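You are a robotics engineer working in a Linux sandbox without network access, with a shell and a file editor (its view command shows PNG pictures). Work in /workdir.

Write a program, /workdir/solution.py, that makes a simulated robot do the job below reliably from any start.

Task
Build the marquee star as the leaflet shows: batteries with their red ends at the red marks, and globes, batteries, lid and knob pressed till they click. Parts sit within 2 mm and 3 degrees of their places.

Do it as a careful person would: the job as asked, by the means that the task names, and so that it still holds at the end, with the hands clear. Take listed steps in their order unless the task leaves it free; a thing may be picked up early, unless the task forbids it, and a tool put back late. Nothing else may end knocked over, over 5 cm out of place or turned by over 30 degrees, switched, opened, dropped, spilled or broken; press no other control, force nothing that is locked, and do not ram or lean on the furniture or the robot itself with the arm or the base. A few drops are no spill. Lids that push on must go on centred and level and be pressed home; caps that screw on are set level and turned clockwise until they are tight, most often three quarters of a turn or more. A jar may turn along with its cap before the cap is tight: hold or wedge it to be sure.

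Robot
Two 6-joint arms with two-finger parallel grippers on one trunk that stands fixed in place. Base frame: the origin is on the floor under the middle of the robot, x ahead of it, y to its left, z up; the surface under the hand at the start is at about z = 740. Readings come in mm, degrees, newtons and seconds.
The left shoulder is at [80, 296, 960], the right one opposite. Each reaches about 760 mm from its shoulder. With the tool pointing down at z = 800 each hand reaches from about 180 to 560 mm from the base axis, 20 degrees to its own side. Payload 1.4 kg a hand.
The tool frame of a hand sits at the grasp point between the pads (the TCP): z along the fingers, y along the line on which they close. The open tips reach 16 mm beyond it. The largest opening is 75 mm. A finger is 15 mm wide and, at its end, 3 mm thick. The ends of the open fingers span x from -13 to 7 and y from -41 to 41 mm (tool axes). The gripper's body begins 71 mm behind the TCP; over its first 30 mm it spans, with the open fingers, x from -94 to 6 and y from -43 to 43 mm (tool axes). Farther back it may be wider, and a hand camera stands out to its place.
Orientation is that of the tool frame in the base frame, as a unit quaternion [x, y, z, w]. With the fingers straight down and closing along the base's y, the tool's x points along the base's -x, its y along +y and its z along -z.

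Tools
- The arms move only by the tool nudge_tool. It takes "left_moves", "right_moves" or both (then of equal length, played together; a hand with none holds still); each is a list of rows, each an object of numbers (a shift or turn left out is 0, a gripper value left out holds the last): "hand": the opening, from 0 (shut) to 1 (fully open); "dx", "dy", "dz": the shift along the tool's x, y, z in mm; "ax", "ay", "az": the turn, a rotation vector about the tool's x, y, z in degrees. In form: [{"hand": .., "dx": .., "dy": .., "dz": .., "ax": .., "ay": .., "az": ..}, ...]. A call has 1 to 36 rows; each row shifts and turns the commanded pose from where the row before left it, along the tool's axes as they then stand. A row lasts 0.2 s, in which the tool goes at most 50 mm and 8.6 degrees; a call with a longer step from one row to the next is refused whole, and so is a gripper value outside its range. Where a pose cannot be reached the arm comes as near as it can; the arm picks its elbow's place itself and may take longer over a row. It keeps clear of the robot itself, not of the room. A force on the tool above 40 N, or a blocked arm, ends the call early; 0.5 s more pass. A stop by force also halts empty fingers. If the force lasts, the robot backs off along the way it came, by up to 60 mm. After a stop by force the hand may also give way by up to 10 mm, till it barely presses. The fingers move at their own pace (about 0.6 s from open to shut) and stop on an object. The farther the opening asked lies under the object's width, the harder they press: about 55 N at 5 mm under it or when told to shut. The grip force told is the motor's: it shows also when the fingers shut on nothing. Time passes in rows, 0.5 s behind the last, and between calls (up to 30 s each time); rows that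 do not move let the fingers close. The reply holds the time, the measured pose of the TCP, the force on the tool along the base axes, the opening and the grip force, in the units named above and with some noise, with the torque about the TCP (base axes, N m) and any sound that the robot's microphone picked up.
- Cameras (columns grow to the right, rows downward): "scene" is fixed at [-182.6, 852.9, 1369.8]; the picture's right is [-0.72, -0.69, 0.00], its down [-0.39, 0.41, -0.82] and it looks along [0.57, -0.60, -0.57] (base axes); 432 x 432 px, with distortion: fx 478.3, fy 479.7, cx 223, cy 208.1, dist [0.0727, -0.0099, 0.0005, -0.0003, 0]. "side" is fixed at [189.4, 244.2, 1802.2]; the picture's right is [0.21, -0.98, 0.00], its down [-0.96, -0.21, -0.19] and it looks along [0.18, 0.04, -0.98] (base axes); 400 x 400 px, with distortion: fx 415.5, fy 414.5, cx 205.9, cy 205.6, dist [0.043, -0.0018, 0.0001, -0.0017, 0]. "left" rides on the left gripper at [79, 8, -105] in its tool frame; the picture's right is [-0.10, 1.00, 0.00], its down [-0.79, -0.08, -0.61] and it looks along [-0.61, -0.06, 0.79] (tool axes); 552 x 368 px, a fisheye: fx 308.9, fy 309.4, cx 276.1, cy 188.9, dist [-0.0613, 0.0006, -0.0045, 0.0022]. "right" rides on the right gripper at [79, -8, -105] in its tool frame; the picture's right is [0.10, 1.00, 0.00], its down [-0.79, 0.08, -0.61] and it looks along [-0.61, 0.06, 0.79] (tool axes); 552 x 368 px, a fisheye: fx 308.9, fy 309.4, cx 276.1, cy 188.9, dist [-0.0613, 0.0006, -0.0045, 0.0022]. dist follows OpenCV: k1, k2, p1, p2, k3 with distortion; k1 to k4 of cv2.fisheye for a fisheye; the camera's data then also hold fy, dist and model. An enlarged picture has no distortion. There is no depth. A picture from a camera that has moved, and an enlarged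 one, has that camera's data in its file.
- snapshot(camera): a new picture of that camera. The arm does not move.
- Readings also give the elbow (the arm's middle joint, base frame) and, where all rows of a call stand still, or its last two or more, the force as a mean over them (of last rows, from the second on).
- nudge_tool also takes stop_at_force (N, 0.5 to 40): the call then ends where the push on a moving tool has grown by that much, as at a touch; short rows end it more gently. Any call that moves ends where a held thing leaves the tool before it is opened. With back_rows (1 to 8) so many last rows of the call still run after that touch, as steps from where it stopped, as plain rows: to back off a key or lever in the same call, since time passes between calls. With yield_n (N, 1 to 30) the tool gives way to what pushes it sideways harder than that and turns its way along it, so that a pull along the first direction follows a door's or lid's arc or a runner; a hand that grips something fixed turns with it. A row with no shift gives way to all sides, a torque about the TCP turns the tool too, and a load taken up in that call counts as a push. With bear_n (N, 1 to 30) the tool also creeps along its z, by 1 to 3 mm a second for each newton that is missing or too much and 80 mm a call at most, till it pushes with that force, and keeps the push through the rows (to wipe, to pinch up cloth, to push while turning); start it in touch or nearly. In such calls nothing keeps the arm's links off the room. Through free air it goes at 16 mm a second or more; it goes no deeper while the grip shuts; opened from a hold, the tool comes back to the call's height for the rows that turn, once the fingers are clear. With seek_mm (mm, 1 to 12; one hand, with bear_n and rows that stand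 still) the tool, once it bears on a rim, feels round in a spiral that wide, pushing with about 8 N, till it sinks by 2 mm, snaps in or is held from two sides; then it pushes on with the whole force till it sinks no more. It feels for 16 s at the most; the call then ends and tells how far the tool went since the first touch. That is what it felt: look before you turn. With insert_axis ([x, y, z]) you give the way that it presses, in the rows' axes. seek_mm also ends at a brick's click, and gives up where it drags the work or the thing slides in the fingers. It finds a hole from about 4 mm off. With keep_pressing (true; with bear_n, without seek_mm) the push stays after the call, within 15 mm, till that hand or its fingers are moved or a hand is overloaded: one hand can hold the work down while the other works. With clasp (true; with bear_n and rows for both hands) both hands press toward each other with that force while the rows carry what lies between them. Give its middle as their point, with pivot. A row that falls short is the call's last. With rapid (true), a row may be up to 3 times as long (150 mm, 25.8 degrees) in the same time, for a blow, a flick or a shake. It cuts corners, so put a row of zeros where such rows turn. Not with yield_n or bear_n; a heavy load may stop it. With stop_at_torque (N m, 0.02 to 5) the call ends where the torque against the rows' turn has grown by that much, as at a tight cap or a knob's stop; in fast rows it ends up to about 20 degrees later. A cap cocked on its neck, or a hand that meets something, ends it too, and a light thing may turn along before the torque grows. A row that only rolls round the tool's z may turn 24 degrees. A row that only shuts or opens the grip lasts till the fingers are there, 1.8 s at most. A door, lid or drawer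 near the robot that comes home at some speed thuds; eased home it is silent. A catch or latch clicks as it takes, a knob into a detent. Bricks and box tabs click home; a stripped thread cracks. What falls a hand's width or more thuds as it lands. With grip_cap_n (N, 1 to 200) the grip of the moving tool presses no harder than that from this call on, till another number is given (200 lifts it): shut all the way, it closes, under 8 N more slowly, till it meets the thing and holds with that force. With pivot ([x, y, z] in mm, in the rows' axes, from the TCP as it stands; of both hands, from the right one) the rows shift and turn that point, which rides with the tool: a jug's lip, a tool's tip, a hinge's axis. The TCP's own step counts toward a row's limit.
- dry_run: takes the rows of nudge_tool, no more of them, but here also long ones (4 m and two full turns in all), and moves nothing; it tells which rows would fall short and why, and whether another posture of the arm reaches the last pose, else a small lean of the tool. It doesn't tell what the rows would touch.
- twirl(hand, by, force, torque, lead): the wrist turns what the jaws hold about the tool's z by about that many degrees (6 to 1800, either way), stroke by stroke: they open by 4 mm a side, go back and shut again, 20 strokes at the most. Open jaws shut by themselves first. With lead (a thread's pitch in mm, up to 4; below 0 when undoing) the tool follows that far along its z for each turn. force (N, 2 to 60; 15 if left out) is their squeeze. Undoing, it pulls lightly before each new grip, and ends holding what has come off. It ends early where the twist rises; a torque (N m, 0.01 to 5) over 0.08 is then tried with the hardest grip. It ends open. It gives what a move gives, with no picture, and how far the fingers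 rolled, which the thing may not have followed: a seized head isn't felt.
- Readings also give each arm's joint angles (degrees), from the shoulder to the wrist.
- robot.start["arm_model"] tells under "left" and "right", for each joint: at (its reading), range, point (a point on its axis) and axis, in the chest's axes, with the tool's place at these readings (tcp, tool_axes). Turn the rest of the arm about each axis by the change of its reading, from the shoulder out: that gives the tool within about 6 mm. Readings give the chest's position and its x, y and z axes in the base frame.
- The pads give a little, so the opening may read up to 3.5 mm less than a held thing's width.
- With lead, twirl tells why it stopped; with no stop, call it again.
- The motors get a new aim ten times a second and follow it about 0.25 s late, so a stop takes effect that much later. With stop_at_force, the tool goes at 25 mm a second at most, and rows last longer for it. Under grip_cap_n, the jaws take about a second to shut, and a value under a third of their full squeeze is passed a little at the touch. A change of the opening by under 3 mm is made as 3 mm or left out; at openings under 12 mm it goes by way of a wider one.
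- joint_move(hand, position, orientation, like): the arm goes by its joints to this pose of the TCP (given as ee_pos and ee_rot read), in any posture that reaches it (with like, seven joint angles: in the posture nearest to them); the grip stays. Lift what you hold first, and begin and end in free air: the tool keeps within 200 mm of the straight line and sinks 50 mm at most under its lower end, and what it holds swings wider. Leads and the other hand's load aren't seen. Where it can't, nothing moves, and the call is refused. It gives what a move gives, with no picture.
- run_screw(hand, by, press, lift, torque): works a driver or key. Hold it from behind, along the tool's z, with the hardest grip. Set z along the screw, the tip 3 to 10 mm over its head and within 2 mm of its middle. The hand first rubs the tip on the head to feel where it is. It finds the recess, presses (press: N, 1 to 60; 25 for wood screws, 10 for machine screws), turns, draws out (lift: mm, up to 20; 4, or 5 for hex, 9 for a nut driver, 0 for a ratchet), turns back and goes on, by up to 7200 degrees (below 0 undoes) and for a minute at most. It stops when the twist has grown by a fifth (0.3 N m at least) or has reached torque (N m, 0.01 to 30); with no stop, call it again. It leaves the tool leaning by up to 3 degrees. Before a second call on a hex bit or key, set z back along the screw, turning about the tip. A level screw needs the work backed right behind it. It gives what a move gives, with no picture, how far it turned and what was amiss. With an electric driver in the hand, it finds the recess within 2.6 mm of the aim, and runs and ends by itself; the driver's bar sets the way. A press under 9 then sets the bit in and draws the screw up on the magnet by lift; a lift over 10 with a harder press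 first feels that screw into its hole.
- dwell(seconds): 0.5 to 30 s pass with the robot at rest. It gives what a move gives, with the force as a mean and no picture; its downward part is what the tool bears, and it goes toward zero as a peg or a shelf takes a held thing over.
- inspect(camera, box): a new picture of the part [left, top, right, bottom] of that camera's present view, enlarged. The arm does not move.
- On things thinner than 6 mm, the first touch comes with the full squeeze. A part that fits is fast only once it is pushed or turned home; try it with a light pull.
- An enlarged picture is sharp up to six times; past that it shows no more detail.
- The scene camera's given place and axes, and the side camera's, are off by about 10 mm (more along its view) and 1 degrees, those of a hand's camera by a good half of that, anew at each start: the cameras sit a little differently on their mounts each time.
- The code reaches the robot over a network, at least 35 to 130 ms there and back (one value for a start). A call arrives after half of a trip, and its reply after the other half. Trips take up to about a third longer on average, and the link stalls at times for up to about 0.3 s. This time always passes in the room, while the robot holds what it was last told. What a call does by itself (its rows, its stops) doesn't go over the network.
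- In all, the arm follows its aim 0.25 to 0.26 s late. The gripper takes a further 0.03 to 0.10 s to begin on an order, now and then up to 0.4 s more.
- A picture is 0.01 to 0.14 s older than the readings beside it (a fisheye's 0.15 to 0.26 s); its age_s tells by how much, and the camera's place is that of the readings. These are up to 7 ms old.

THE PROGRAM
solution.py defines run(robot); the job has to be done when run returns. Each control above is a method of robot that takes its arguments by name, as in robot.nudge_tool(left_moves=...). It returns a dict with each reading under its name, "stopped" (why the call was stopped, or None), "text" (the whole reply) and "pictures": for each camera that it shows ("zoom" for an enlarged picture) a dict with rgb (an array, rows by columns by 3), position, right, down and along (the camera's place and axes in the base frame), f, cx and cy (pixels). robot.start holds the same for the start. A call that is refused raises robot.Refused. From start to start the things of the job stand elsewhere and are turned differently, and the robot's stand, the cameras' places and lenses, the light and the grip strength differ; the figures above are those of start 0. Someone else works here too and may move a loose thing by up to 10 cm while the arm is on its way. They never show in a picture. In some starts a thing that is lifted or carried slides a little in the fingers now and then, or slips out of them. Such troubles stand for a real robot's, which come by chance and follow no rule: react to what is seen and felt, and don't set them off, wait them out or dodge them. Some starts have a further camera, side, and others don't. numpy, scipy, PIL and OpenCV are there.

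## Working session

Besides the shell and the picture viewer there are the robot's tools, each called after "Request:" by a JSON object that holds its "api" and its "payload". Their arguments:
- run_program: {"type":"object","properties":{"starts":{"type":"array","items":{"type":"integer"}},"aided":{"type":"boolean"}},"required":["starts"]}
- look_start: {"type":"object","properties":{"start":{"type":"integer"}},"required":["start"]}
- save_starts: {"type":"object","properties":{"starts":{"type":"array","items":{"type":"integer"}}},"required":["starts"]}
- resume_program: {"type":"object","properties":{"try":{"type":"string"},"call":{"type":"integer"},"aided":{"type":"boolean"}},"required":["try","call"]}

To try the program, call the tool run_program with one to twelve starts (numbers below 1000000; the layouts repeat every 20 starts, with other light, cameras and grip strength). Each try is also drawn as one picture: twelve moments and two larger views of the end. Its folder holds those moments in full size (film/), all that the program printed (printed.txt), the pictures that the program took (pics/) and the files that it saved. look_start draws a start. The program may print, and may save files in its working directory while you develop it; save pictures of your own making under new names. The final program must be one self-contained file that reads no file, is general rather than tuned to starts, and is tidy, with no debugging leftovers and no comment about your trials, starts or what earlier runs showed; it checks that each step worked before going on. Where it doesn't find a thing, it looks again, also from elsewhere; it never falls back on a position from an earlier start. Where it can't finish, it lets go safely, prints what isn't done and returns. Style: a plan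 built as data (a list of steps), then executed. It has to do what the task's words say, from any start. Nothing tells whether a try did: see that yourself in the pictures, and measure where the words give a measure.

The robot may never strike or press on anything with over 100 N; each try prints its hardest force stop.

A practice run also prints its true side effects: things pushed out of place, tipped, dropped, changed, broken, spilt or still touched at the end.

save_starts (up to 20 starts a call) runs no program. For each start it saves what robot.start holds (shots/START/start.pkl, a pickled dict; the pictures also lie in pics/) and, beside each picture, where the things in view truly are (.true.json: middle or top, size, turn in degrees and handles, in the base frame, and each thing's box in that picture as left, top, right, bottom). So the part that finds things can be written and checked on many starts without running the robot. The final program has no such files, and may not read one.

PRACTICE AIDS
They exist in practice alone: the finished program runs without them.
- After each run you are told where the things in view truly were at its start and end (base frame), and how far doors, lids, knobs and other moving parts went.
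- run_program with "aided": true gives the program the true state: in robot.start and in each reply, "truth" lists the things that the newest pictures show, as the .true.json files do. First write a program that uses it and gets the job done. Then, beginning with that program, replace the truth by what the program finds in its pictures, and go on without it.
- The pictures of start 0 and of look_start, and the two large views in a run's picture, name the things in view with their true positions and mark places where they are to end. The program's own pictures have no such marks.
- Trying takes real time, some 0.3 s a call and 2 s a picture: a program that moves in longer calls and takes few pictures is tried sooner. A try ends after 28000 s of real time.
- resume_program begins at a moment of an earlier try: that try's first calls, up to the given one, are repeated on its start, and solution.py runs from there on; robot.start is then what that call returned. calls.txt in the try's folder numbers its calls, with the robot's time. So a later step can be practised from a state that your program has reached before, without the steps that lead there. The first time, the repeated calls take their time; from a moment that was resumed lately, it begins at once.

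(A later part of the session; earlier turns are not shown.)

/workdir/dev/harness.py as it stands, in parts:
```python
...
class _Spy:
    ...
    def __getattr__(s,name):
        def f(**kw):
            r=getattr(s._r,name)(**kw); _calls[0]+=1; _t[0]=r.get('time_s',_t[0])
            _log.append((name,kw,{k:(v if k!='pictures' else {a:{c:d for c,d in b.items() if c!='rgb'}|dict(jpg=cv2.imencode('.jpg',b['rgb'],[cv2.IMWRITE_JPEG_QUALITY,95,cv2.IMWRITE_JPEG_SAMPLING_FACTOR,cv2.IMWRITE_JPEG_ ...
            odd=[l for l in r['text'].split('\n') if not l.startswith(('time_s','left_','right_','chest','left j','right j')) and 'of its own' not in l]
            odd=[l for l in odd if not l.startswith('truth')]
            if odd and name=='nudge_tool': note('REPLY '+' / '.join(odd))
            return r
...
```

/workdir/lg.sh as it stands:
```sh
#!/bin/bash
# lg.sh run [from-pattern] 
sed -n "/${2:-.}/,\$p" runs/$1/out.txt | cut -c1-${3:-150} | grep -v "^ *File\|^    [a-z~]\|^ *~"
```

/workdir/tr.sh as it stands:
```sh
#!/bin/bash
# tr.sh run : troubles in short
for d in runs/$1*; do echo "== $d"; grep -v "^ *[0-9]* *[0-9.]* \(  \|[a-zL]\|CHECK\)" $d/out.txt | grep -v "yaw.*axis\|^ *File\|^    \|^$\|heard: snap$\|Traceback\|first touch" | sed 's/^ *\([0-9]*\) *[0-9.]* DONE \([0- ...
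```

Request:
{"api": "run_program", "payload": {"starts": [0,1,2,3,4,6], "aided": true}}

```text
start 0: the program ran to its end; ended at 1029 s after 451 calls; force stops 0; side effects: none; picture: runs/027_start0/film.png
truly, at the start (base frame, mm): star backboard middle [445.0, 291.0, 751.0], turned -96.0 degrees; glitter liner middle [444.0, 577.0, 775.0], turned -83.0 degrees; star rim middle [445.0, 577.0, 759.0], turned -83.0 degrees; white globe middle [502.0, 121.0, 758.0], turned 145.0 degrees; pink globe middle [514.0, 41.0, 758.0], turned -167.0 degrees; white globe middle [557.0, -65.0, 758.0], turned -52.0 degrees; white globe middle [472.0, 50.0, 761.0], turned -89.0 degrees; pink globe middle [454.0, -2.0, 758.0], turned 62.0 degrees; battery middle [333.0, 72.0, 760.0], turned -89.0 degrees; battery middle [377.0, 73.0, 760.0], turned -89.0 degrees; battery middle [421.0, 74.0, 760.0], turned -89.0 degrees; battery lid middle [356.0, -42.0, 755.0], turned -89.0 degrees; dimmer knob middle [408.0, -34.0, 754.0], turned -69.0 degrees; globe tray middle [433.0, 14.0, 749.0], turned -89.0 degrees; star tray middle [439.0, 577.0, 753.0], turned -83.0 degrees; marquee leaflet middle [713.0, 282.0, 873.0], turned -92.0 degrees
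truly, at the end (base frame, mm): star backboard middle [445.0, 291.0, 751.0], turned -96.0 degrees; glitter liner middle [479.0, 287.0, 760.0], turned -96.0 degrees; star rim middle [472.0, 278.0, 758.0], turned -168.0 degrees; white globe middle [431.0, 324.0, 769.0], turned 13.0 degrees; pink globe middle [482.0, 235.0, 769.0], turned -36.0 degrees; white globe middle [424.0, 261.0, 769.0], turned -170.0 degrees; white globe middle [524.0, 282.0, 769.0], turned -45.0 degrees; pink globe middle [493.0, 337.0, 769.0], turned 103.0 degrees; battery middle [346.0, 316.0, 754.0], turned -97.0 degrees; battery middle [364.0, 314.0, 754.0], turned -96.0 degrees; battery middle [328.0, 318.0, 754.0], turned -96.0 degrees; battery lid middle [346.0, 316.0, 765.0], turned -96.0 degrees; dimmer knob middle [339.0, 256.0, 759.0], turned -141.0 degrees; star tray middle [439.0, 577.0, 753.0], turned -83.0 degrees
all steps done

start 1: the program ran to its end; ended at 1223 s after 488 calls; force stops 0; side effects: none; picture: runs/027_start1/film.png
truly, at the start (base frame, mm): star backboard middle [324.0, 160.0, 751.0], turned -97.0 degrees; glitter liner middle [326.0, 454.0, 778.0], turned -90.0 degrees; star rim middle [309.0, 460.0, 759.0], turned 54.0 degrees; white globe middle [469.0, -4.0, 752.0], turned -16.0 degrees; pink globe middle [423.0, -192.0, 761.0], turned -98.0 degrees; white globe middle [426.0, -255.0, 758.0], turned 151.0 degrees; white globe middle [411.0, -135.0, 758.0], turned -60.0 degrees; pink globe middle [363.0, -219.0, 761.0], turned -98.0 degrees; battery middle [239.0, -106.0, 760.0], turned -98.0 degrees; battery middle [282.0, -112.0, 760.0], turned -98.0 degrees; battery middle [326.0, -118.0, 760.0], turned -98.0 degrees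; battery lid middle [244.0, -188.0, 755.0], turned -111.0 degrees; dimmer knob middle [261.0, -261.0, 754.0], turned 8.0 degrees; globe tray middle [328.0, -179.0, 749.0], turned -98.0 degrees; marquee leaflet middle [644.0, 127.0, 873.0], turned -87.0 degrees; star tray middle [334.0, 451.0, 753.0], turned -78.0 degrees
truly, at the end (base frame, mm): star backboard middle [355.0, 111.0, 751.0], turned -67.0 degrees; glitter liner middle [374.0, 113.0, 760.0], turned 149.0 degrees; star rim middle [374.0, 112.0, 758.0], turned 150.0 degrees; white globe middle [429.0, 142.0, 769.0], turned -36.0 degrees; pink globe middle [374.0, 175.0, 769.0], turned -94.0 degrees; white globe middle [352.0, 75.0, 769.0], turned 41.0 degrees; white globe middle [326.0, 133.0, 769.0], turned 135.0 degrees; pink globe middle [415.0, 80.0, 769.0], turned -31.0 degrees; battery middle [257.0, 84.0, 754.0], turned -68.0 degrees; battery middle [273.0, 91.0, 754.0], turned -66.0 degrees; battery middle [240.0, 76.0, 754.0], turned -66.0 degrees; battery lid middle [257.0, 84.0, 765.0], turned -67.0 degrees; dimmer knob middle [281.0, 28.0, 759.0], turned 31.0 degrees; star tray middle [334.0, 451.0, 753.0], turned -78.0 degrees; folded teal t-shirt middle [530.0, -505.0, 771.0], turned -89.0 degrees; folded teal t-shirt middle [540.0, -501.0, 750.0], turned -91.0 degrees
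all steps done

start 2: the program ran to its end; ended at 535 s after 233 calls; force stops 0; side effects: none; picture: runs/027_start2/film.png
truly, at the start (base frame, mm): star backboard middle [458.0, 93.0, 751.0], turned -94.0 degrees; glitter liner middle [430.0, 366.0, 775.0], turned -97.0 degrees; star rim middle [431.0, 366.0, 759.0], turned -97.0 degrees; white globe middle [502.0, -97.0, 758.0], turned 119.0 degrees; pink globe middle [509.0, -123.0, 758.0], turned -59.0 degrees; white globe middle [566.0, -335.0, 752.0], turned -103.0 degrees; white globe middle [485.0, -145.0, 761.0], turned -86.0 degrees; pink globe middle [489.0, -215.0, 761.0], turned -86.0 degrees; battery middle [345.0, -129.0, 760.0], turned -86.0 degrees; battery middle [389.0, -126.0, 760.0], turned -86.0 degrees; battery middle [433.0, -123.0, 760.0], turned -86.0 degrees; battery lid middle [359.0, -221.0, 755.0], turned -50.0 degrees; dimmer knob middle [427.0, -216.0, 754.0], turned 171.0 degrees; globe tray middle [447.0, -183.0, 749.0], turned -86.0 degrees; star tray middle [426.0, 366.0, 753.0], turned -97.0 degrees; marquee leaflet middle [747.0, 80.0, 873.0], turned -84.0 degrees
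truly, at the end (base frame, mm): star backboard middle [458.0, 93.0, 751.0], turned -94.0 degrees; glitter liner middle [488.0, 99.0, 760.0], turned -22.0 degrees; star rim middle [486.0, 81.0, 758.0], turned -166.0 degrees; white globe middle [502.0, -97.0, 758.0], turned 119.0 degrees; pink globe middle [509.0, -123.0, 758.0], turned -59.0 degrees; white globe middle [538.0, 87.0, 769.0], turned -42.0 degrees; white globe middle [485.0, -145.0, 761.0], turned -86.0 degrees; pink globe middle [504.0, 141.0, 769.0], turned 85.0 degrees; battery middle [345.0, -129.0, 760.0], turned -86.0 degrees; battery middle [389.0, -126.0, 760.0], turned -86.0 degrees; battery middle [433.0, -123.0, 760.0], turned -86.0 degrees; battery lid middle [359.0, -221.0, 755.0], turned -50.0 degrees; dimmer knob middle [427.0, -216.0, 754.0], turned 171.0 degrees; star tray middle [426.0, 366.0, 753.0], turned -97.0 degrees; globe tray middle [447.0, -183.0, 749.0], turned -86.0 degrees
<run_path>.Trouble: it takes too many tries

start 3: the program ran to its end; ended at 1306 s after 526 calls; force stops 0; side effects: none; picture: runs/027_start3/film.png
truly, at the start (base frame, mm): star backboard middle [468.0, 95.0, 751.0], turned -90.0 degrees; glitter liner middle [477.0, 374.0, 781.0], turned -77.0 degrees; star rim middle [489.0, 380.0, 759.0], turned -124.0 degrees; white globe middle [608.0, -108.0, 758.0], turned 151.0 degrees; pink globe middle [589.0, -163.0, 758.0], turned 88.0 degrees; white globe middle [565.0, -358.0, 753.0], turned -13.0 degrees; white globe middle [553.0, -105.0, 758.0], turned 138.0 degrees; pink globe middle [528.0, -205.0, 758.0], turned -132.0 degrees; battery middle [396.0, -135.0, 760.0], turned -90.0 degrees; battery middle [440.0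, -135.0, 760.0], turned -90.0 degrees; battery middle [484.0, -135.0, 760.0], turned -90.0 degrees; battery lid middle [404.0, -233.0, 755.0], turned 14.0 degrees; dimmer knob middle [472.0, -222.0, 754.0], turned 98.0 degrees; globe tray middle [495.0, -195.0, 749.0], turned -90.0 degrees; star tray middle [474.0, 374.0, 753.0], turned -82.0 degrees; marquee leaflet middle [757.0, 88.0, 873.0], turned -89.0 degrees
truly, at the end (base frame, mm): star backboard middle [468.0, 95.0, 751.0], turned -90.0 degrees; glitter liner middle [503.0, 95.0, 760.0], turned -90.0 degrees; star rim middle [496.0, 85.0, 758.0], turned -162.0 degrees; white globe middle [450.0, 63.0, 769.0], turned 81.0 degrees; pink globe middle [510.0, 43.0, 769.0], turned 130.0 degrees; white globe middle [548.0, 94.0, 769.0], turned -110.0 degrees; white globe middle [450.0, 127.0, 769.0], turned 180.0 degrees; pink globe middle [511.0, 146.0, 769.0], turned 117.0 degrees; battery middle [385.0, 109.0, 754.0], turned -91.0 degrees; battery middle [349.0, 110.0, 754.0], turned -91.0 degrees; battery middle [367.0, 109.0, 754.0], turned -90.0 degrees; battery lid middle [367.0, 109.0, 765.0], turned 90.0 degrees; dimmer knob middle [366.0, 49.0, 759.0], turned 58.0 degrees; star tray middle [474.0, 374.0, 753.0], turned -82.0 degrees
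all steps done

start 4: the program ran to its end; ended at 1111 s after 449 calls; force stops 0; side effects: none; picture: runs/027_start4/film.png
truly, at the start (base frame, mm): star backboard middle [446.0, 240.0, 751.0], turned -90.0 degrees; glitter liner middle [436.0, 532.0, 775.0], turned -101.0 degrees; star rim middle [436.0, 532.0, 759.0], turned -101.0 degrees; white globe middle [492.0, 0.0, 758.0], turned -103.0 degrees; pink globe middle [547.0, -9.0, 758.0], turned -163.0 degrees; white globe middle [535.0, -163.0, 758.0], turned 102.0 degrees; white globe middle [471.0, -38.0, 761.0], turned -88.0 degrees; pink globe middle [473.0, -108.0, 761.0], turned -88.0 degrees; battery middle [331.0, -17.0, 760.0], turned -88.0 degrees; battery middle [375.0, -15.0, 760.0], turned -88.0 degrees; battery middle [419.0, -14.0, 760.0], turned -88.0 degrees; battery lid middle [355.0, -131.0, 755.0], turned -88.0 degrees; dimmer knob middle [450.0, -151.0, 754.0], turned -88.0 degrees; globe tray middle [432.0, -74.0, 749.0], turned -88.0 degrees; marquee leaflet middle [737.0, 241.0, 873.0], turned -94.0 degrees; star tray middle [431.0, 533.0, 753.0], turned -101.0 degrees
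truly, at the end (base frame, mm): star backboard middle [447.0, 241.0, 751.0], turned -90.0 degrees; glitter liner middle [475.0, 232.0, 760.0], turned -162.0 degrees; star rim middle [482.0, 240.0, 758.0], turned -90.0 degrees; white globe middle [429.0, 272.0, 769.0], turned -19.0 degrees; pink globe middle [489.0, 189.0, 769.0], turned 130.0 degrees; white globe middle [429.0, 209.0, 769.0], turned 12.0 degrees; white globe middle [526.0, 241.0, 769.0], turned -142.0 degrees; pink globe middle [489.0, 292.0, 769.0], turned -63.0 degrees; battery middle [327.0, 255.0, 754.0], turned -89.0 degrees; battery middle [345.0, 255.0, 754.0], turned -90.0 degrees; battery middle [363.0, 255.0, 754.0], turned -90.0 degrees; battery lid middle [345.0, 255.0, 765.0], turned -90.0 degrees; dimmer knob middle [345.0, 195.0, 759.0], turned -18.0 degrees; star tray middle [431.0, 533.0, 753.0], turned -101.0 degrees
all steps done

start 6: the program ran to its end; ended at 1806 s after 711 calls; force stops 1, the hardest at 40 N; side effects: none; picture: runs/027_start6/film.png
truly, at the start (base frame, mm): star backboard middle [511.0, 83.0, 751.0], turned -85.0 degrees; glitter liner middle [450.0, 387.0, 781.0], turned -72.0 degrees; star rim middle [437.0, 365.0, 759.0], turned 71.0 degrees; white globe middle [561.0, -114.0, 761.0], turned -79.0 degrees; pink globe middle [545.0, -189.0, 758.0], turned 29.0 degrees; white globe middle [616.0, -233.0, 759.0], turned -134.0 degrees; white globe middle [514.0, -135.0, 758.0], turned 57.0 degrees; pink globe middle [495.0, -291.0, 758.0], turned 141.0 degrees; battery middle [373.0, -160.0, 760.0], turned -79.0 degrees; battery middle [416.0, -152.0, 760.0], turned -79.0 degrees; battery middle [459.0, -143.0, 760.0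], turned -79.0 degrees; battery lid middle [406.0, -263.0, 755.0], turned 87.0 degrees; dimmer knob middle [465.0, -239.0, 754.0], turned -115.0 degrees; globe tray middle [481.0, -200.0, 749.0], turned -79.0 degrees; star tray middle [461.0, 377.0, 753.0], turned -91.0 degrees
truly, at the end (base frame, mm): star backboard middle [503.0, 82.0, 751.0], turned -85.0 degrees; glitter liner middle [533.0, 75.0, 760.0], turned -157.0 degrees; star rim middle [521.0, 78.0, 758.0], turned 131.0 degrees; white globe middle [583.0, 88.0, 769.0], turned -46.0 degrees; pink globe middle [550.0, 34.0, 769.0], turned 113.0 degrees; white globe middle [488.0, 49.0, 769.0], turned 111.0 degrees; white globe middle [483.0, 112.0, 769.0], turned -166.0 degrees; pink globe middle [541.0, 137.0, 769.0], turned 77.0 degrees; battery middle [383.0, 86.0, 754.0], turned -85.0 degrees; battery middle [401.0, 88.0, 754.0], turned -85.0 degrees; battery middle [419.0, 89.0, 754.0], turned -85.0 degrees; battery lid middle [401.0, 88.0, 765.0], turned 95.0 degrees; dimmer knob middle [406.0, 28.0, 759.0], turned 161.0 degrees; star tray middle [461.0, 377.0, 753.0], turned -91.0 degrees
all steps done
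```

```bash
cd /workdir; cp -r dev dev_bak4; ./tr.sh 027 140; cat tt.py; for s in 1 6; do python3 tt.py 027_start$s 3; done
```

```text
== runs/027_start0
D0@95|D1@114|D2@135|D3@189|D4@236|D5@286|white globe at the lower right: no hand can get at the white globe|D6@330|D7@356|upper battery: no hand can get at the battery|D8@381|lower battery: no hand can get at the battery|D9@408|D10@428|D11@449|real 1821.194222688675 cpu 134.13954555|
== runs/027_start1
D0@108|rim round the liner: the rim lies 1.2 mm beside and 3.8 mm above its seat|D1@145|D2@178|D3@215|D4@237|D5@277|D6@330| 348  909.0 REPLY left hand out of reach, approached as far as the arm can: row 6 (row 6: the arm would meet the robot's body; short by 5.0 |middle battery: the arm fell short|D7@373|D8@399|D9@438|D10@457| 476 1197.0 REPLY right hand out of reach, approached as far as the arm can: row 1 (row 1: the arm would meet the robot's body; short by 15.|D11@478| 482 1208.1 REPLY right hand out of reach, approached as far as the arm can: row 2 (row 2: the arm would meet the robot's body; short by 17.|withdrawing: the arm fell short| 485 1213.3 REPLY right hand out of reach, approached as far as the arm can: row 2 (row 2: the arm would meet the robot's body; short by 7.0|withdrawing: the arm fell short|real 2147.923589706421 cpu 223.814359816|
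== runs/027_start2
D0@100|D1@120|D2@162|pink globe on the left: the pink globe is not where it was|D3@202|     14 pink globe on the right: no hand can get at the pink globe|<run_path>.Trouble: it takes too many tries|real 1005.6996965408325 cpu 139.321149471|
== runs/027_start3
D0@98|D1@118|D2@173|D3@212|D4@261|D5@308|D6@374|D7@404|D8@443|D9@471|D10@498|D11@524|real 2173.910918235779 cpu 204.487923057|
== runs/027_start4
D0@121|D1@147|D2@171|D3@190|D4@226|D5@276|D6@326|D7@352|D8@377|D9@401|D10@422|D11@447|real 1974.2742714881897 cpu 201.672082969|
== runs/027_start6
D0@89|D1@108|D2@146|D3@252|D4@300|D5@348|D6@420|middle battery: no hand can get at the battery| 449 1156.5 REPLY stops so far: 1 / stopped in row 6 (right hand): the arm was blocked (hand on something outside); the commanded pose is no|middle battery: stopped in row 6 (right hand): the arm was blocked (hand on something outside); the commanded pose is now the measured one| 450 1158.4 REPLY stops so far: 1| 451 1161.0 REPLY stops so far: 1| 452 1167.0 REPLY stops so far: 1| 453 1173.0 REPLY stops so far: 1|middle battery: the battery is not where it was|middle battery: no hand can get at the battery| 458 1188.8 REPLY stops so far: 1| 459 1192.6 REPLY stops so far: 1| 462 1202.9 REPLY stops so far: 1| 463 1210.6 REPLY stops so far: 1| 465 1214.1 REPLY stops so far: 1| 466 1215.9 REPLY stops so far: 1| 467 1218.4 REPLY stops so far: 1| 468 1222.9 REPLY stops so far: 1| 471 1226.7 REPLY stops so far: 1| 472 1229.3 REPLY stops so far: 1| 473 1231.9 REPLY stops so far: 1| 474 1234.5 REPLY stops so far: 1| 475 1237.1 REPLY stops so far: 1| 477 1240.1 REPLY stops so far: 1| 478 1242.7 REPLY stops so far: 1| 479 1245.2 REPLY stops so far: 1| 480 1247.8 REPLY stops so far: 1| 481 1250.6 REPLY stops so far: 1|middle battery: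 the hand does not get to its place| 482 1253.2 REPLY stops so far: 1| 483 1258.1 REPLY stops so far: 1| 484 1261.9 REPLY stops so far: 1| 485 1263.5 REPLY stops so far: 1| 486 1265.0 REPLY stops so far: 1| 487 1266.8 REPLY stops so far: 1| 488 1269.6 REPLY stops so far: 1| 489 1277.0 REPLY stops so far: 1| 490 1282.2 REPLY stops so far: 1| 492 1285.8 REPLY stops so far: 1| 493 1287.6 REPLY stops so far: 1| 494 1290.2 REPLY stops so far: 1| 495 1295.4 REPLY stops so far: 1| 497 1298.7 REPLY stops so far: 1| 498 1300.3 REPLY stops so far: 1| 499 1301.9 REPLY stops so far: 1| 500 1304.2 REPLY stops so far: 1| 501 1307.0 REPLY stops so far: 1| 502 1312.5 REPLY stops so far: 1| 503 1320.4 REPLY stops so far: 1| 505 1323.9 REPLY stops so far: 1| 506 1325.7 REPLY stops so far: 1| 507 1328.3 REPLY stops so far: 1| 508 1333.5 REPLY stops so far: 1| 511 1337.5 REPLY stops so far: 1| 512 1340.1 REPLY stops so far: 1| 513 1342.7 REPLY stops so far: 1| 514 1345.3 REPLY stops so far: 1| 515 1348.0 REPLY stops so far: 1|middle battery: the hand does not get to its place| 516 1350.6 REPLY stops so far: 1| 517 1355.8 REPLY stops so far: 1| 518 1359.2 REPLY stops so far: 1| 519 1360.8 REPLY stops so far: 1| 520 1362.4 REPLY stops so far: 1| 521 1364.6 REPLY stops so far: 1| 522 1367.4 REPLY stops so far: 1| 523 1372.2 REPLY stops so far: 1| 525 1375.7 REPLY stops so far: 1| 526 1378.7 REPLY stops so far: 1| 527 1380.5 REPLY stops so far: 1| 528 1383.0 REPLY stops so far: 1| 529 1388.1 REPLY stops so far: 1| 532 1392.0 REPLY stops so far: 1| 533 1394.6 REPLY stops so far: 1| 534 1397.2 REPLY stops so far: 1| 535 1399.8 REPLY stops so far: 1| 536 1402.3 REPLY stops so far: 1| 538 1405.8 REPLY stops so far: 1| 539 1406.6 REPLY stops so far: 2, the hardest at 40 N / stopped in row 2 (left hand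): the force on the tool passed its limit at 40 N (the r|middle battery: stopped in row 2 (left hand): the force on the tool passed its limit at 40 N (the readings are from after the stop); the com| 540 1409.2 REPLY stops so far: 2, the hardest at 40 N| 541 1414.4 REPLY stops so far: 2, the hardest at 40 N| 542 1417.6 REPLY stops so far: 2, the hardest at 40 N| 543 1419.2 REPLY stops so far: 2, the hardest at 40 N| 544 1420.8 REPLY stops so far: 2, the hardest at 40 N| 545 1422.5 REPLY stops so far: 2, the hardest at 40 N| 546 1425.1 REPLY stops so far: 2, the hardest at 40 N|      2 middle battery: no hand can get at the battery| 553 1446.4 REPLY stops so far: 2, the hardest at 40 N| 556 1459.5 REPLY stops so far: 2, the hardest at 40 N| 558 1463.0 REPLY stops so far: 2, the hardest at 40 N| 559 1464.8 REPLY stops so far: 2, the hardest at 40 N| 560 1467.4 REPLY stops so far: 2, the hardest at 40 N| 561 1472.4 REPLY stops so far: 2, the hardest at 40 N| 564 1476.6 REPLY stops so far: 2, the hardest at 40 N| 566 1479.8 REPLY stops so far: 2, the hardest at 40 N| 568 1481.5 REPLY stops so far: 2, the hardest at 40 N| 569 1483.1 REPLY stops so far: 2, the hardest at 40 N| 570 1485.7 REPLY stops so far: 2, the hardest at 40 N| 571 1488.3 REPLY stops so far: 2, the hardest at 40 N| 574 1492.2 REPLY stops so far: 2, the hardest at 40 N| 575 1493.8 REPLY stops so far: 2, the hardest at 40 N| 576 1495.5 REPLY heard: snap / stops so far: 2, the hardest at 40 N| 577 1496.7 REPLY stops so far: 2, the hardest at 40 N| 578 1498.5 REPLY stops so far: 2, the hardest at 40 N| 579 1501.1 REPLY stops so far: 2, the hardest at 40 N|D7@579| 581 1507.5 REPLY stops so far: 2, the hardest at 40 N| 582 1513.0 REPLY stops so far: 2, the hardest at 40 N| 584 1516.5 REPLY stops so far: 2, the hardest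 at 40 N| 585 1518.5 REPLY stops so far: 2, the hardest at 40 N| 586 1521.1 REPLY stops so far: 2, the hardest at 40 N| 587 1524.9 REPLY stops so far: 2, the hardest at 40 N| 589 1528.2 REPLY stops so far: 2, the hardest at 40 N| 590 1529.8 REPLY stops so far: 2, the hardest at 40 N| 591 1531.4 REPLY stops so far: 2, the hardest at 40 N| 592 1533.7 REPLY stops so far: 2, the hardest at 40 N| 593 1536.2 REPLY stops so far: 2, the hardest at 40 N| 594 1541.0 REPLY stops so far: 2, the hardest at 40 N| 595 1547.4 REPLY stops so far: 2, the hardest at 40 N| 597 1551.0 REPLY stops so far: 2, the hardest at 40 N| 598 1553.0 REPLY stops so far: 2, the hardest at 40 N| 599 1555.7 REPLY stops so far: 2, the hardest at 40 N| 600 1559.5 REPLY stops so far: 2, the hardest at 40 N| 603 1563.4 REPLY stops so far: 2, the hardest at 40 N| 604 1566.2 REPLY stops so far: 2, the hardest at 40 N| 606 1567.9 REPLY stops so far: 2, the hardest at 40 N| 607 1569.5 REPLY stops so far: 2, the hardest at 40 N| 608 1572.1 REPLY stops so far: 2, the hardest at 40 N| 609 1574.7 REPLY stops so far: 2, the hardest at 40 N| 612 1578.6 REPLY stops so far: 2, the hardest at 40 N| 613 1580.2 REPLY stops so far: 2, the hardest at 40 N| 614 1581.9 REPLY stops so far: 2, the hardest at 40 N| 615 1583.7 REPLY heard: snap / stops so far: 2, the hardest at 40 N| 616 1584.9 REPLY stops so far: 2, the hardest at 40 N| 617 1586.7 REPLY stops so far: 2, the hardest at 40 N| 618 1589.3 REPLY stops so far: 2, the hardest at 40 N|D8@618|lower battery: no hand can get at the battery| 622 1603.3 REPLY stops so far: 2, the hardest at 40 N| 623 1611.1 REPLY stops so far: 2, the hardest at 40 N| 624 1611.9 REPLY stops so far: 2, the hardest at 40 N| 626 1615.5 REPLY stops so far: 2, the hardest at 40 N| 627 1618.4 REPLY stops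 so far: 2, the hardest at 40 N| 628 1620.2 REPLY stops so far: 2, the hardest at 40 N| 629 1622.8 REPLY stops so far: 2, the hardest at 40 N| 630 1629.4 REPLY stops so far: 2, the hardest at 40 N| 632 1632.8 REPLY stops so far: 2, the hardest at 40 N| 633 1634.4 REPLY stops so far: 2, the hardest at 40 N| 634 1636.0 REPLY stops so far: 2, the hardest at 40 N| 635 1638.2 REPLY stops so far: 2, the hardest at 40 N| 636 1640.7 REPLY stops so far: 2, the hardest at 40 N| 637 1645.5 REPLY stops so far: 2, the hardest at 40 N| 638 1652.5 REPLY stops so far: 2, the hardest at 40 N| 640 1656.1 REPLY stops so far: 2, the hardest at 40 N| 641 1657.8 REPLY stops so far: 2, the hardest at 40 N| 642 1660.4 REPLY stops so far: 2, the hardest at 40 N| 643 1667.7 REPLY stops so far: 2, the hardest at 40 N| 646 1671.8 REPLY stops so far: 2, the hardest at 40 N| 647 1674.6 REPLY stops so far: 2, the hardest at 40 N| 649 1676.3 REPLY stops so far: 2, the hardest at 40 N| 650 1677.9 REPLY stops so far: 2, the hardest at 40 N| 651 1680.5 REPLY stops so far: 2, the hardest at 40 N| 652 1683.0 REPLY stops so far: 2, the hardest at 40 N| 655 1687.0 REPLY stops so far: 2, the hardest at 40 N| 656 1688.6 REPLY stops so far: 2, the hardest at 40 N| 657 1690.3 REPLY stops so far: 2, the hardest at 40 N| 658 1692.1 REPLY heard: snap / stops so far: 2, the hardest at 40 N| 659 1693.3 REPLY stops so far: 2, the hardest at 40 N| 660 1695.1 REPLY stops so far: 2, the hardest at 40 N| 661 1697.7 REPLY stops so far: 2, the hardest at 40 N|D9@661| 663 1703.3 REPLY stops so far: 2, the hardest at 40 N| 664 1709.5 REPLY stops so far: 2, the hardest at 40 N| 666 1713.1 REPLY stops so far: 2, the hardest at 40 N| 667 1714.9 REPLY stops so far: 2, the hardest at 40 N| 668 1717.5 REPLY stops so far: 2, the hardest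 at 40 N| 669 1722.9 REPLY stops so far: 2, the hardest at 40 N| 672 1726.7 REPLY stops so far: 2, the hardest at 40 N| 673 1729.5 REPLY stops so far: 2, the hardest at 40 N| 675 1732.6 REPLY stops so far: 2, the hardest at 40 N| 676 1735.4 REPLY stops so far: 2, the hardest at 40 N| 677 1738.2 REPLY stops so far: 2, the hardest at 40 N| 678 1741.0 REPLY stops so far: 2, the hardest at 40 N| 680 1742.9 REPLY stops so far: 2, the hardest at 40 N| 681 1744.3 REPLY stops so far: 2, the hardest at 40 N| 682 1746.1 REPLY heard: snap / stops so far: 2, the hardest at 40 N| 683 1747.3 REPLY stops so far: 2, the hardest at 40 N| 684 1749.1 REPLY stops so far: 2, the hardest at 40 N| 685 1750.8 REPLY stops so far: 2, the hardest at 40 N| 686 1753.4 REPLY stops so far: 2, the hardest at 40 N|D10@686| 688 1759.2 REPLY stops so far: 2, the hardest at 40 N| 690 1762.7 REPLY stops so far: 2, the hardest at 40 N| 691 1764.5 REPLY stops so far: 2, the hardest at 40 N| 692 1767.1 REPLY stops so far: 2, the hardest at 40 N| 693 1772.9 REPLY stops so far: 2, the hardest at 40 N| 696 1776.5 REPLY stops so far: 2, the hardest at 40 N| 697 1779.3 REPLY stops so far: 2, the hardest at 40 N| 698 1782.1 REPLY stops so far: 2, the hardest at 40 N| 700 1785.1 REPLY stops so far: 2, the hardest at 40 N| 702 1786.9 REPLY stops so far: 2, the hardest at 40 N| 703 1788.3 REPLY stops so far: 2, the hardest at 40 N| 704 1790.1 REPLY stops so far: 2, the hardest at 40 N| 705 1791.9 REPLY heard: snap / stops so far: 2, the hardest at 40 N| 706 1793.1 REPLY stops so far: 2, the hardest at 40 N| 707 1794.8 REPLY stops so far: 2, the hardest at 40 N| 708 1796.6 REPLY stops so far: 2, the hardest at 40 N| 709 1799.2 REPLY stops so far: 2, the hardest at 40 N|D11@709| 711 1805.6 REPLY stops so far: 2, the hardest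 at 40 N|real 3242.179208755493 cpu 301.021551022|
import pickle,sys,numpy as np
L=[x for x in pickle.load(open(f'runs/{sys.argv[1]}/log.pkl','rb')) if x[0]!='fit']; last={}
for n,(name,kw,r) in enumerate(L,1):
    for t in r.get('truth') or []:
        if t['name'] in ('star backboard','globe tray','star tray','marquee leaflet') or 'shirt' in t['name'] and 0:
            v=np.r_[t['centre'],t['yaw'],t['tilt']]
            if t['name'] in last and np.abs(v-last[t['name']]).max()>=float(sys.argv[2]): print(n,t['name'],last[t['name']],'->',v); last[t['name']]=v
            last.setdefault(t['name'],v)
480 star backboard [324. 160. 751. -97.   0.] -> [323. 157. 751. -95.   0.]
481 star backboard [323. 157. 751. -95.   0.] -> [319. 153. 751. -92.   0.]
487 star backboard [319. 153. 751. -92.   0.] -> [318. 148. 751. -89.   0.]
488 star backboard [318. 148. 751. -89.   0.] -> [355. 111. 751. -67.   0.]
482 star backboard [511.  83. 751. -85.   0.] -> [504.  82. 751. -85.   0.]
```

View /workdir/runs/027_start0/film.png

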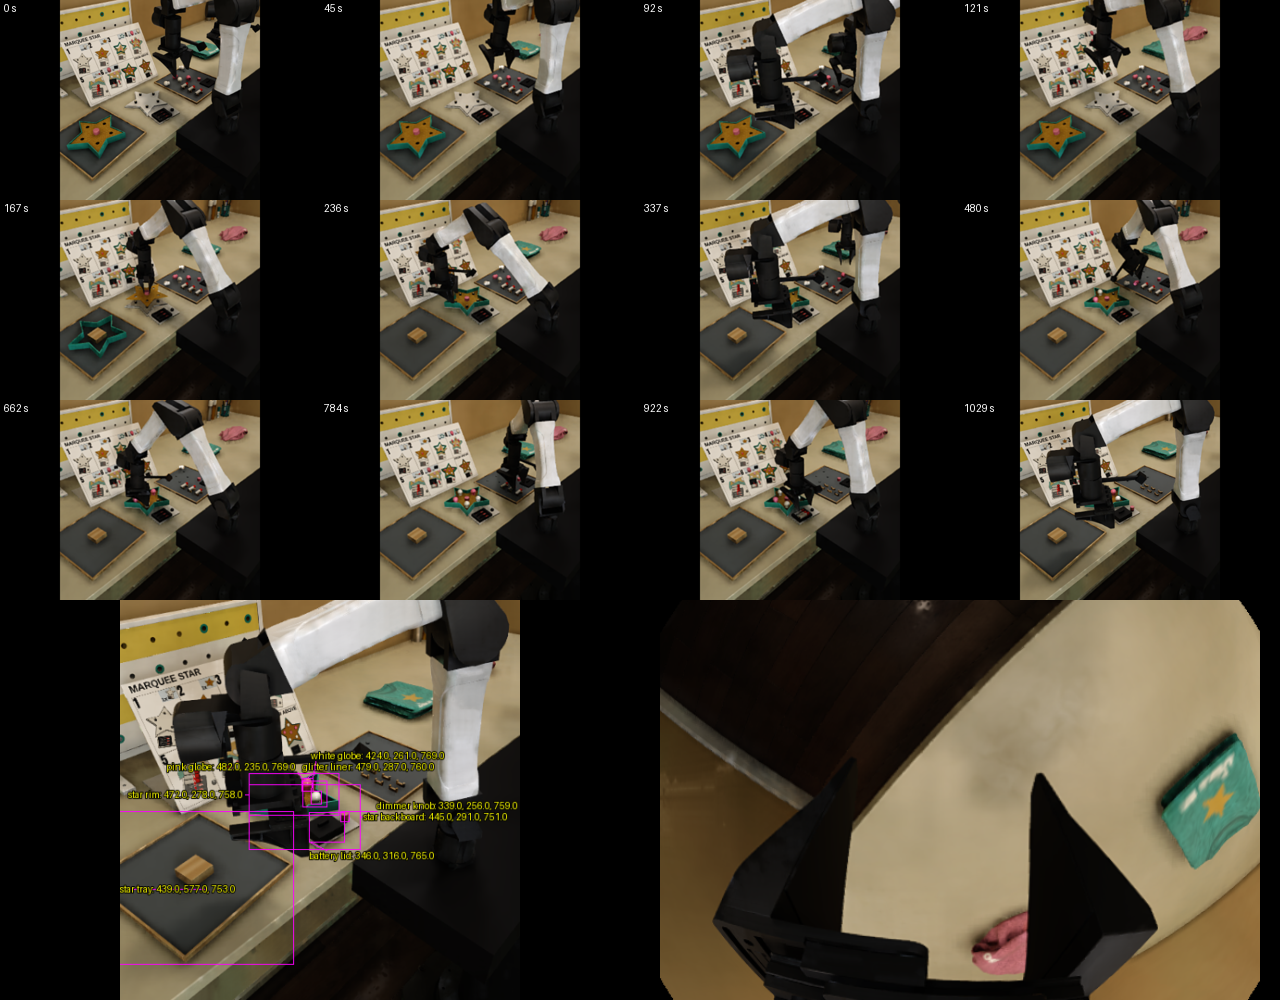

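```bash
cd /workdir && sed -i "s/odd=\[l for l in odd if not l.startswith('truth')\]/odd=[l for l in odd if not l.startswith(('truth','stops so far'))]/" dev/harness.py && sed -i 's/heard: snap\$/heard: snap$\\|REPLY stops so far[^\/]*$\\|heard: snap . stops/' tr.sh && ./lg.sh 027_start1 "DONE 10" 260
```

```text
 457 1158.9 DONE 10 battery lid
 458 1160.0 CHECKPOINT c11
 458 1160.0 LEG dimmer knob: right cost 0.3 last True w 18 take [ 264.18 -258.23  768.73] z [-0.19  0.07 -0.98] put [221.68 128.36 774.5 ] z [-0.19  0.1  -0.98]
 460 1165.6 sight knob share 1.00 length 41 off [-1.17 -4.22 -2.26  0.05  0.38 -0.27] at [ 261.37 -261.72  743.75] axis [0. 0. 1.] error 2.3 hue 0.15 [f156]
 460 1165.6 take changes by [-1.24 -4.18 -0.24  0.14  0.36  0.03] cost 3.1
 461 1169.2    settle 0 [-0.14  0.08 -0.49] turn 0.41
 462 1171.0 gripped width 16.3 for 18 miss [-0.2   0.14 -0.7 ] force [-0.35  0.24  0.83]
 463 1173.6 lifted width 16.3 force [ 0.5 -0.6 -1.7]
 465 1179.4 board share 0.92 length 1135 off [0.44 0.43 0.4  0.01 0.26 0.36] [f157]
 466 1179.4 held knob share 0.93 length 39 off [ 0.5  -0.15  0.02 -1.19 -2.27 -0.38] in tool [-2.66  0.26 22.14] [f158]
 466 1179.4 seat share 0.91 length 237 off [-0.26  0.08 -0.46 -0.01  0.01  0.12] [f159]
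 466 1179.4 put changes by [-1.41 -1.72  1.19  0.06  2.45 -0.  ] cost 3.5 miss [-0.01  1.56 42.69] turn 2.6 lead [-0.55 -0.34  0.  ]
 467 1183.4    settle 0 [-1.07 -1.17 -1.36] turn 0.26
 468 1186.2    settle 1 [-0.65 -0.58 -0.14] turn 0.16
 469 1186.2 held knob share 0.91 length 38 off [-0.01  0.01 -0.   -0.14  0.16  0.02] in tool [-2.66  0.27 22.14] [f160]
 469 1186.2 seat share 0.92 length 238 off [-0.09 -0.28 -0.67 -0.02  0.01 -0.02] [f161]
 469 1186.2 put changes by [ 0.15 -0.06  0.7  -0.2  -0.04 -0.05] cost 3.4 miss [-0.38 -0.73 13.5 ] turn 0.4 lead [-0.55 -0.34  0.  ]
 470 1189.3    settle 0 [ 0.    0.16 -0.06] turn 0.32
 471 1189.3 held knob share 0.84 length 40 off [-0.03 -0.03 -0.   -0.    0.15  0.07] in tool [-2.65  0.22 22.15] [f162]
 471 1189.3 seat share 0.90 length 235 off [-0.25  0.1  -0.23 -0.01 -0.    0.05] [f163]
 471 1189.3 put changes by [-0.09  0.2   0.18 -0.07 -0.12 -0.02] cost 3.4 miss [-0.18 -0.01 13.15] turn 0.3 lead [-0.55 -0.34  0.  ]
 472 1191.2 down miss [0.34 0.79 2.47] force [ 0.6 -0.5  1.9]
 473 1192.6 bear 4 miss [ 1.65 -0.51  1.84] force [-0.7  -1.36  6.06]
 474 1194.4 bear 8 miss [ 2.12 -1.05  0.47] force [-0.03 -0.8  10.68]
 475 1196.2 REPLY heard: snap
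 475 1196.2 bear 13 miss [ 2.2  -1.58 -0.87] force [ 0.88  0.2  17.15]
 476 1197.0 REPLY right hand out of reach, approached as far as the arm can: row 1 (row 1: the arm would meet the robot's body; short by 15.0 mm and 2.0 degrees)
 478 1201.5 DONE 11 dimmer knob
 479 1202.6 CHECKPOINT c12
 482 1208.1 REPLY right hand out of reach, approached as far as the arm can: row 2 (row 2: the arm would meet the robot's body; short by 17.0 mm and 2.0 degrees)
withdrawing: the arm fell short
 485 1213.3 REPLY right hand out of reach, approached as far as the arm can: row 2 (row 2: the arm would meet the robot's body; short by 7.0 mm and 0.0 degrees)
withdrawing: the arm fell short
real 2147.923589706421 cpu 223.814359816
```

```bash
cd /workdir && ./lg.sh 027_start2 "DONE 2" 220 | grep -v "settle" | head -50
```

```text
 162  380.2 DONE 2 white globe at the top
 163  381.2 CHECKPOINT c3
 163  381.2 LEG pink globe on the left: right cost 10.8 last False w 24.6 take [ 495.2  -219.16  767.3 ] z [ 0. -0. -1.] put [ 528.  -212.   767.3] z [-0.  0. -1.]
 166  398.9 neck 10.7 tilt 3 bearing 6 upright 8.6 rival 3.2
 166  398.9 sight pink globe share 0.99 length 63 off [ -2.91  -3.05  -6.48 -42.12 -82.67  42.12] at [ 488.6  -216.38  761.21] axis [0. 0. 1.] error 2.4 hue 0.09 [f070]
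 166  398.9 take changes by [ 15.48  -3.05   3.7   -0.   -90.    -0.  ] cost inf
 166  398.9 LEG pink globe on the left: right cost 4.5 last False w 24.6 take [ 488.6  -216.38  772.6 ] z [ 0.  0. -1.] put [396.  -32.  766.6] z [ 0.  0. -1.]
 168  410.9 neck 11.4 tilt 0 bearing 24 upright 11.4 rival -6.2
 168  410.9 sight pink globe share 1.00 length 60 off [-0.28 -0.54 -1.47  0.    0.   18.  ] at [ 488.38 -216.95  762.13] axis [0. 0. 1.] error 1.5 hue 0.03 [f071]
 168  410.9 take changes by [ 0.45 -0.41  0.    0.    0.    0.  ] cost 3.0
 170  416.6 gripped width 23.0 for 24.6 miss [-1.54 -0.12 -1.78] force [-2.57 -0.89  1.27]
 171  419.2 lifted width 23.0 force [-0.4  0.  -1.3]
 173  423.4 held pink globe share 0.82 length 68 off [ 1.08  0.22 -1.8   0.29 -0.    0.15] in tool [-2.04  0.15  9.72] [f072]
 173  423.4 set-down changes by [ 2.02 -0.13 -0.72  0.11  0.08 -0.  ] costs [4.2 4.2 4.2 4.2] tilt 0
 175  428.2    touch 8.2 force [-0.6 -0.5  0.4]
 176  429.8    touch 1.3 force [2.  1.7 4.9]
 176  429.8 set down miss [-1.21 -1.07 -2.06] force [2.  1.7 4.9]
 178  434.6 LEG pink globe on the left: left cost 0.9 last True w 24.6 take [394.71 -31.06 769.42] z [-0.   -0.17 -0.98] put [502.49 140.02 782.01] z [ 0.16 -0.05 -0.99]
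 181  446.0 neck 2.4 tilt 0 bearing 24 upright 2.4 rival -0.1
 181  446.0 sight pink globe share 0.10 length 83 off [-5.04 -2.5   1.    0.    0.   24.  ] at [389.67 -35.64 758.6 ] axis [0. 0. 1.] error -1.0 hue 0.45 [f073]
pink globe on the left: the pink globe is not where it was
 183  446.0 neck 17.0 tilt 0 bearing 3 upright 17.0 rival 12.5
 183  446.0 confirm pink globe True share 0.93 length 89 hue 0.17 at [294.32 -30.44 757.96] [f074]
 183  446.0 LEG pink globe on the left: left cost 0.9 last True w 24.6 take [295.81 -29.55 769.42] z [-0.15 -0.09 -0.98] put [502.49 140.02 782.01] z [ 0.16 -0.05 -0.99]
 185  453.2 neck 13.7 tilt 0 bearing 0 upright 13.7 rival 1.0
 185  453.2 sight pink globe share 0.94 length 85 off [-0.67  0.11  0.54  0.    0.   -3.  ] at [293.38 -30.61 758.14] axis [0. 0. 1.] error -0.5 hue 0.18 [f075]
 185  453.2 take changes by [-0.52 -0.43  0.09 -0.    0.    0.  ] cost 3.1
 187  458.8 gripped width 22.7 for 24.6 miss [ 0.08 -0.34 -0.94] force [ 0.22 -0.46  1.42]
 188  461.3 lifted width 22.7 force [-0.1  0.6 -1.7]
 190  468.9 board share 0.75 length 1168 off [-1.62  0.27 -1.61  0.08 -0.32  0.22] [f076]
 191  468.9 held pink globe share 0.87 length 67 off [ 0.42  0.1   0.76 -0.82  1.14  0.38] in tool [ 0.42  0.18 11.29] [f077]
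 191  468.9 seat share 0.73 length 79 off [-0.34 -0.98  0.23 -0.01  0.02  0.03] [f078]
 191  468.9 put changes by [ 1.81  1.75  0.61  0.23  1.39 -0.04] cost 3.7 miss [ 3.05 -3.52 39.62] turn 1.4 lead [-0.96  0.31  0.  ]
 194  475.7 held pink globe share 0.79 length 68 off [ 0.11  0.1   0.04 -0.12  0.49  0.05] in tool [ 0.55  0.16 11.23] [f079]
 194  475.7 seat share 0.71 length 68 off [-1.06 -0.16 -0.   -0.   -0.    0.01] [f080]
 194  475.7 put changes by [ 0.12  1.01  0.01 -0.16  0.48  0.02] cost 3.6 miss [ 0.34 -0.57 13.49] turn 0.3 lead [-0.96  0.31  0.  ]
 195  477.8 down miss [ 2.37 -1.59  0.65] force [-0.8 -0.2  2.6]
 196  479.1 bear 4 miss [ 2.27 -0.72 -0.44] force [0.4  0.41 6.78]
 197  480.9 bear 8 miss [ 1.91 -0.23 -1.66] force [-0.99  0.   11.39]
 198  482.6 REPLY heard: snap
 198  482.6 bear 13 miss [ 1.72 -0.36 -4.14] force [ 1.27 -0.24 17.68]
 200  485.5 relaxed miss [ 2.34 -1.69 -0.31] force [-1.85  1.04  1.28]
 202  489.9 DONE 3 pink globe on the left
 203  490.9 CHECKPOINT c4
 203  490.9 LEG pink globe on the right: left cost inf last True w 24.6 take [ 505.11 -125.22  758.77] z [ 0.89  0.45 -0.05] put [496.13  40.15 761.4 ] z [-0.    0.01  1.  ]
pink globe on the right: no hand can get at the pink globe
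 206  502.1 look from right [ 483.77 -146.65  853.23] for ['pink globe']
 208  502.1 neck 22.9 tilt 90 bearing 30 upright 0.0 rival 9.0
 208  502.1 confirm pink globe True share 0.96 length 80 hue 0.16 at [ 511.07 -123.91  756.26] [f081]
 208  502.1 LEG pink globe on the right: left cost inf last True w 24.6 take [ 502.77 -128.18  758.3 ] z [ 0.87  0.5  -0.  ] put [496.13  40.15 761.4 ] z [-0.    0.01  1.  ]
```

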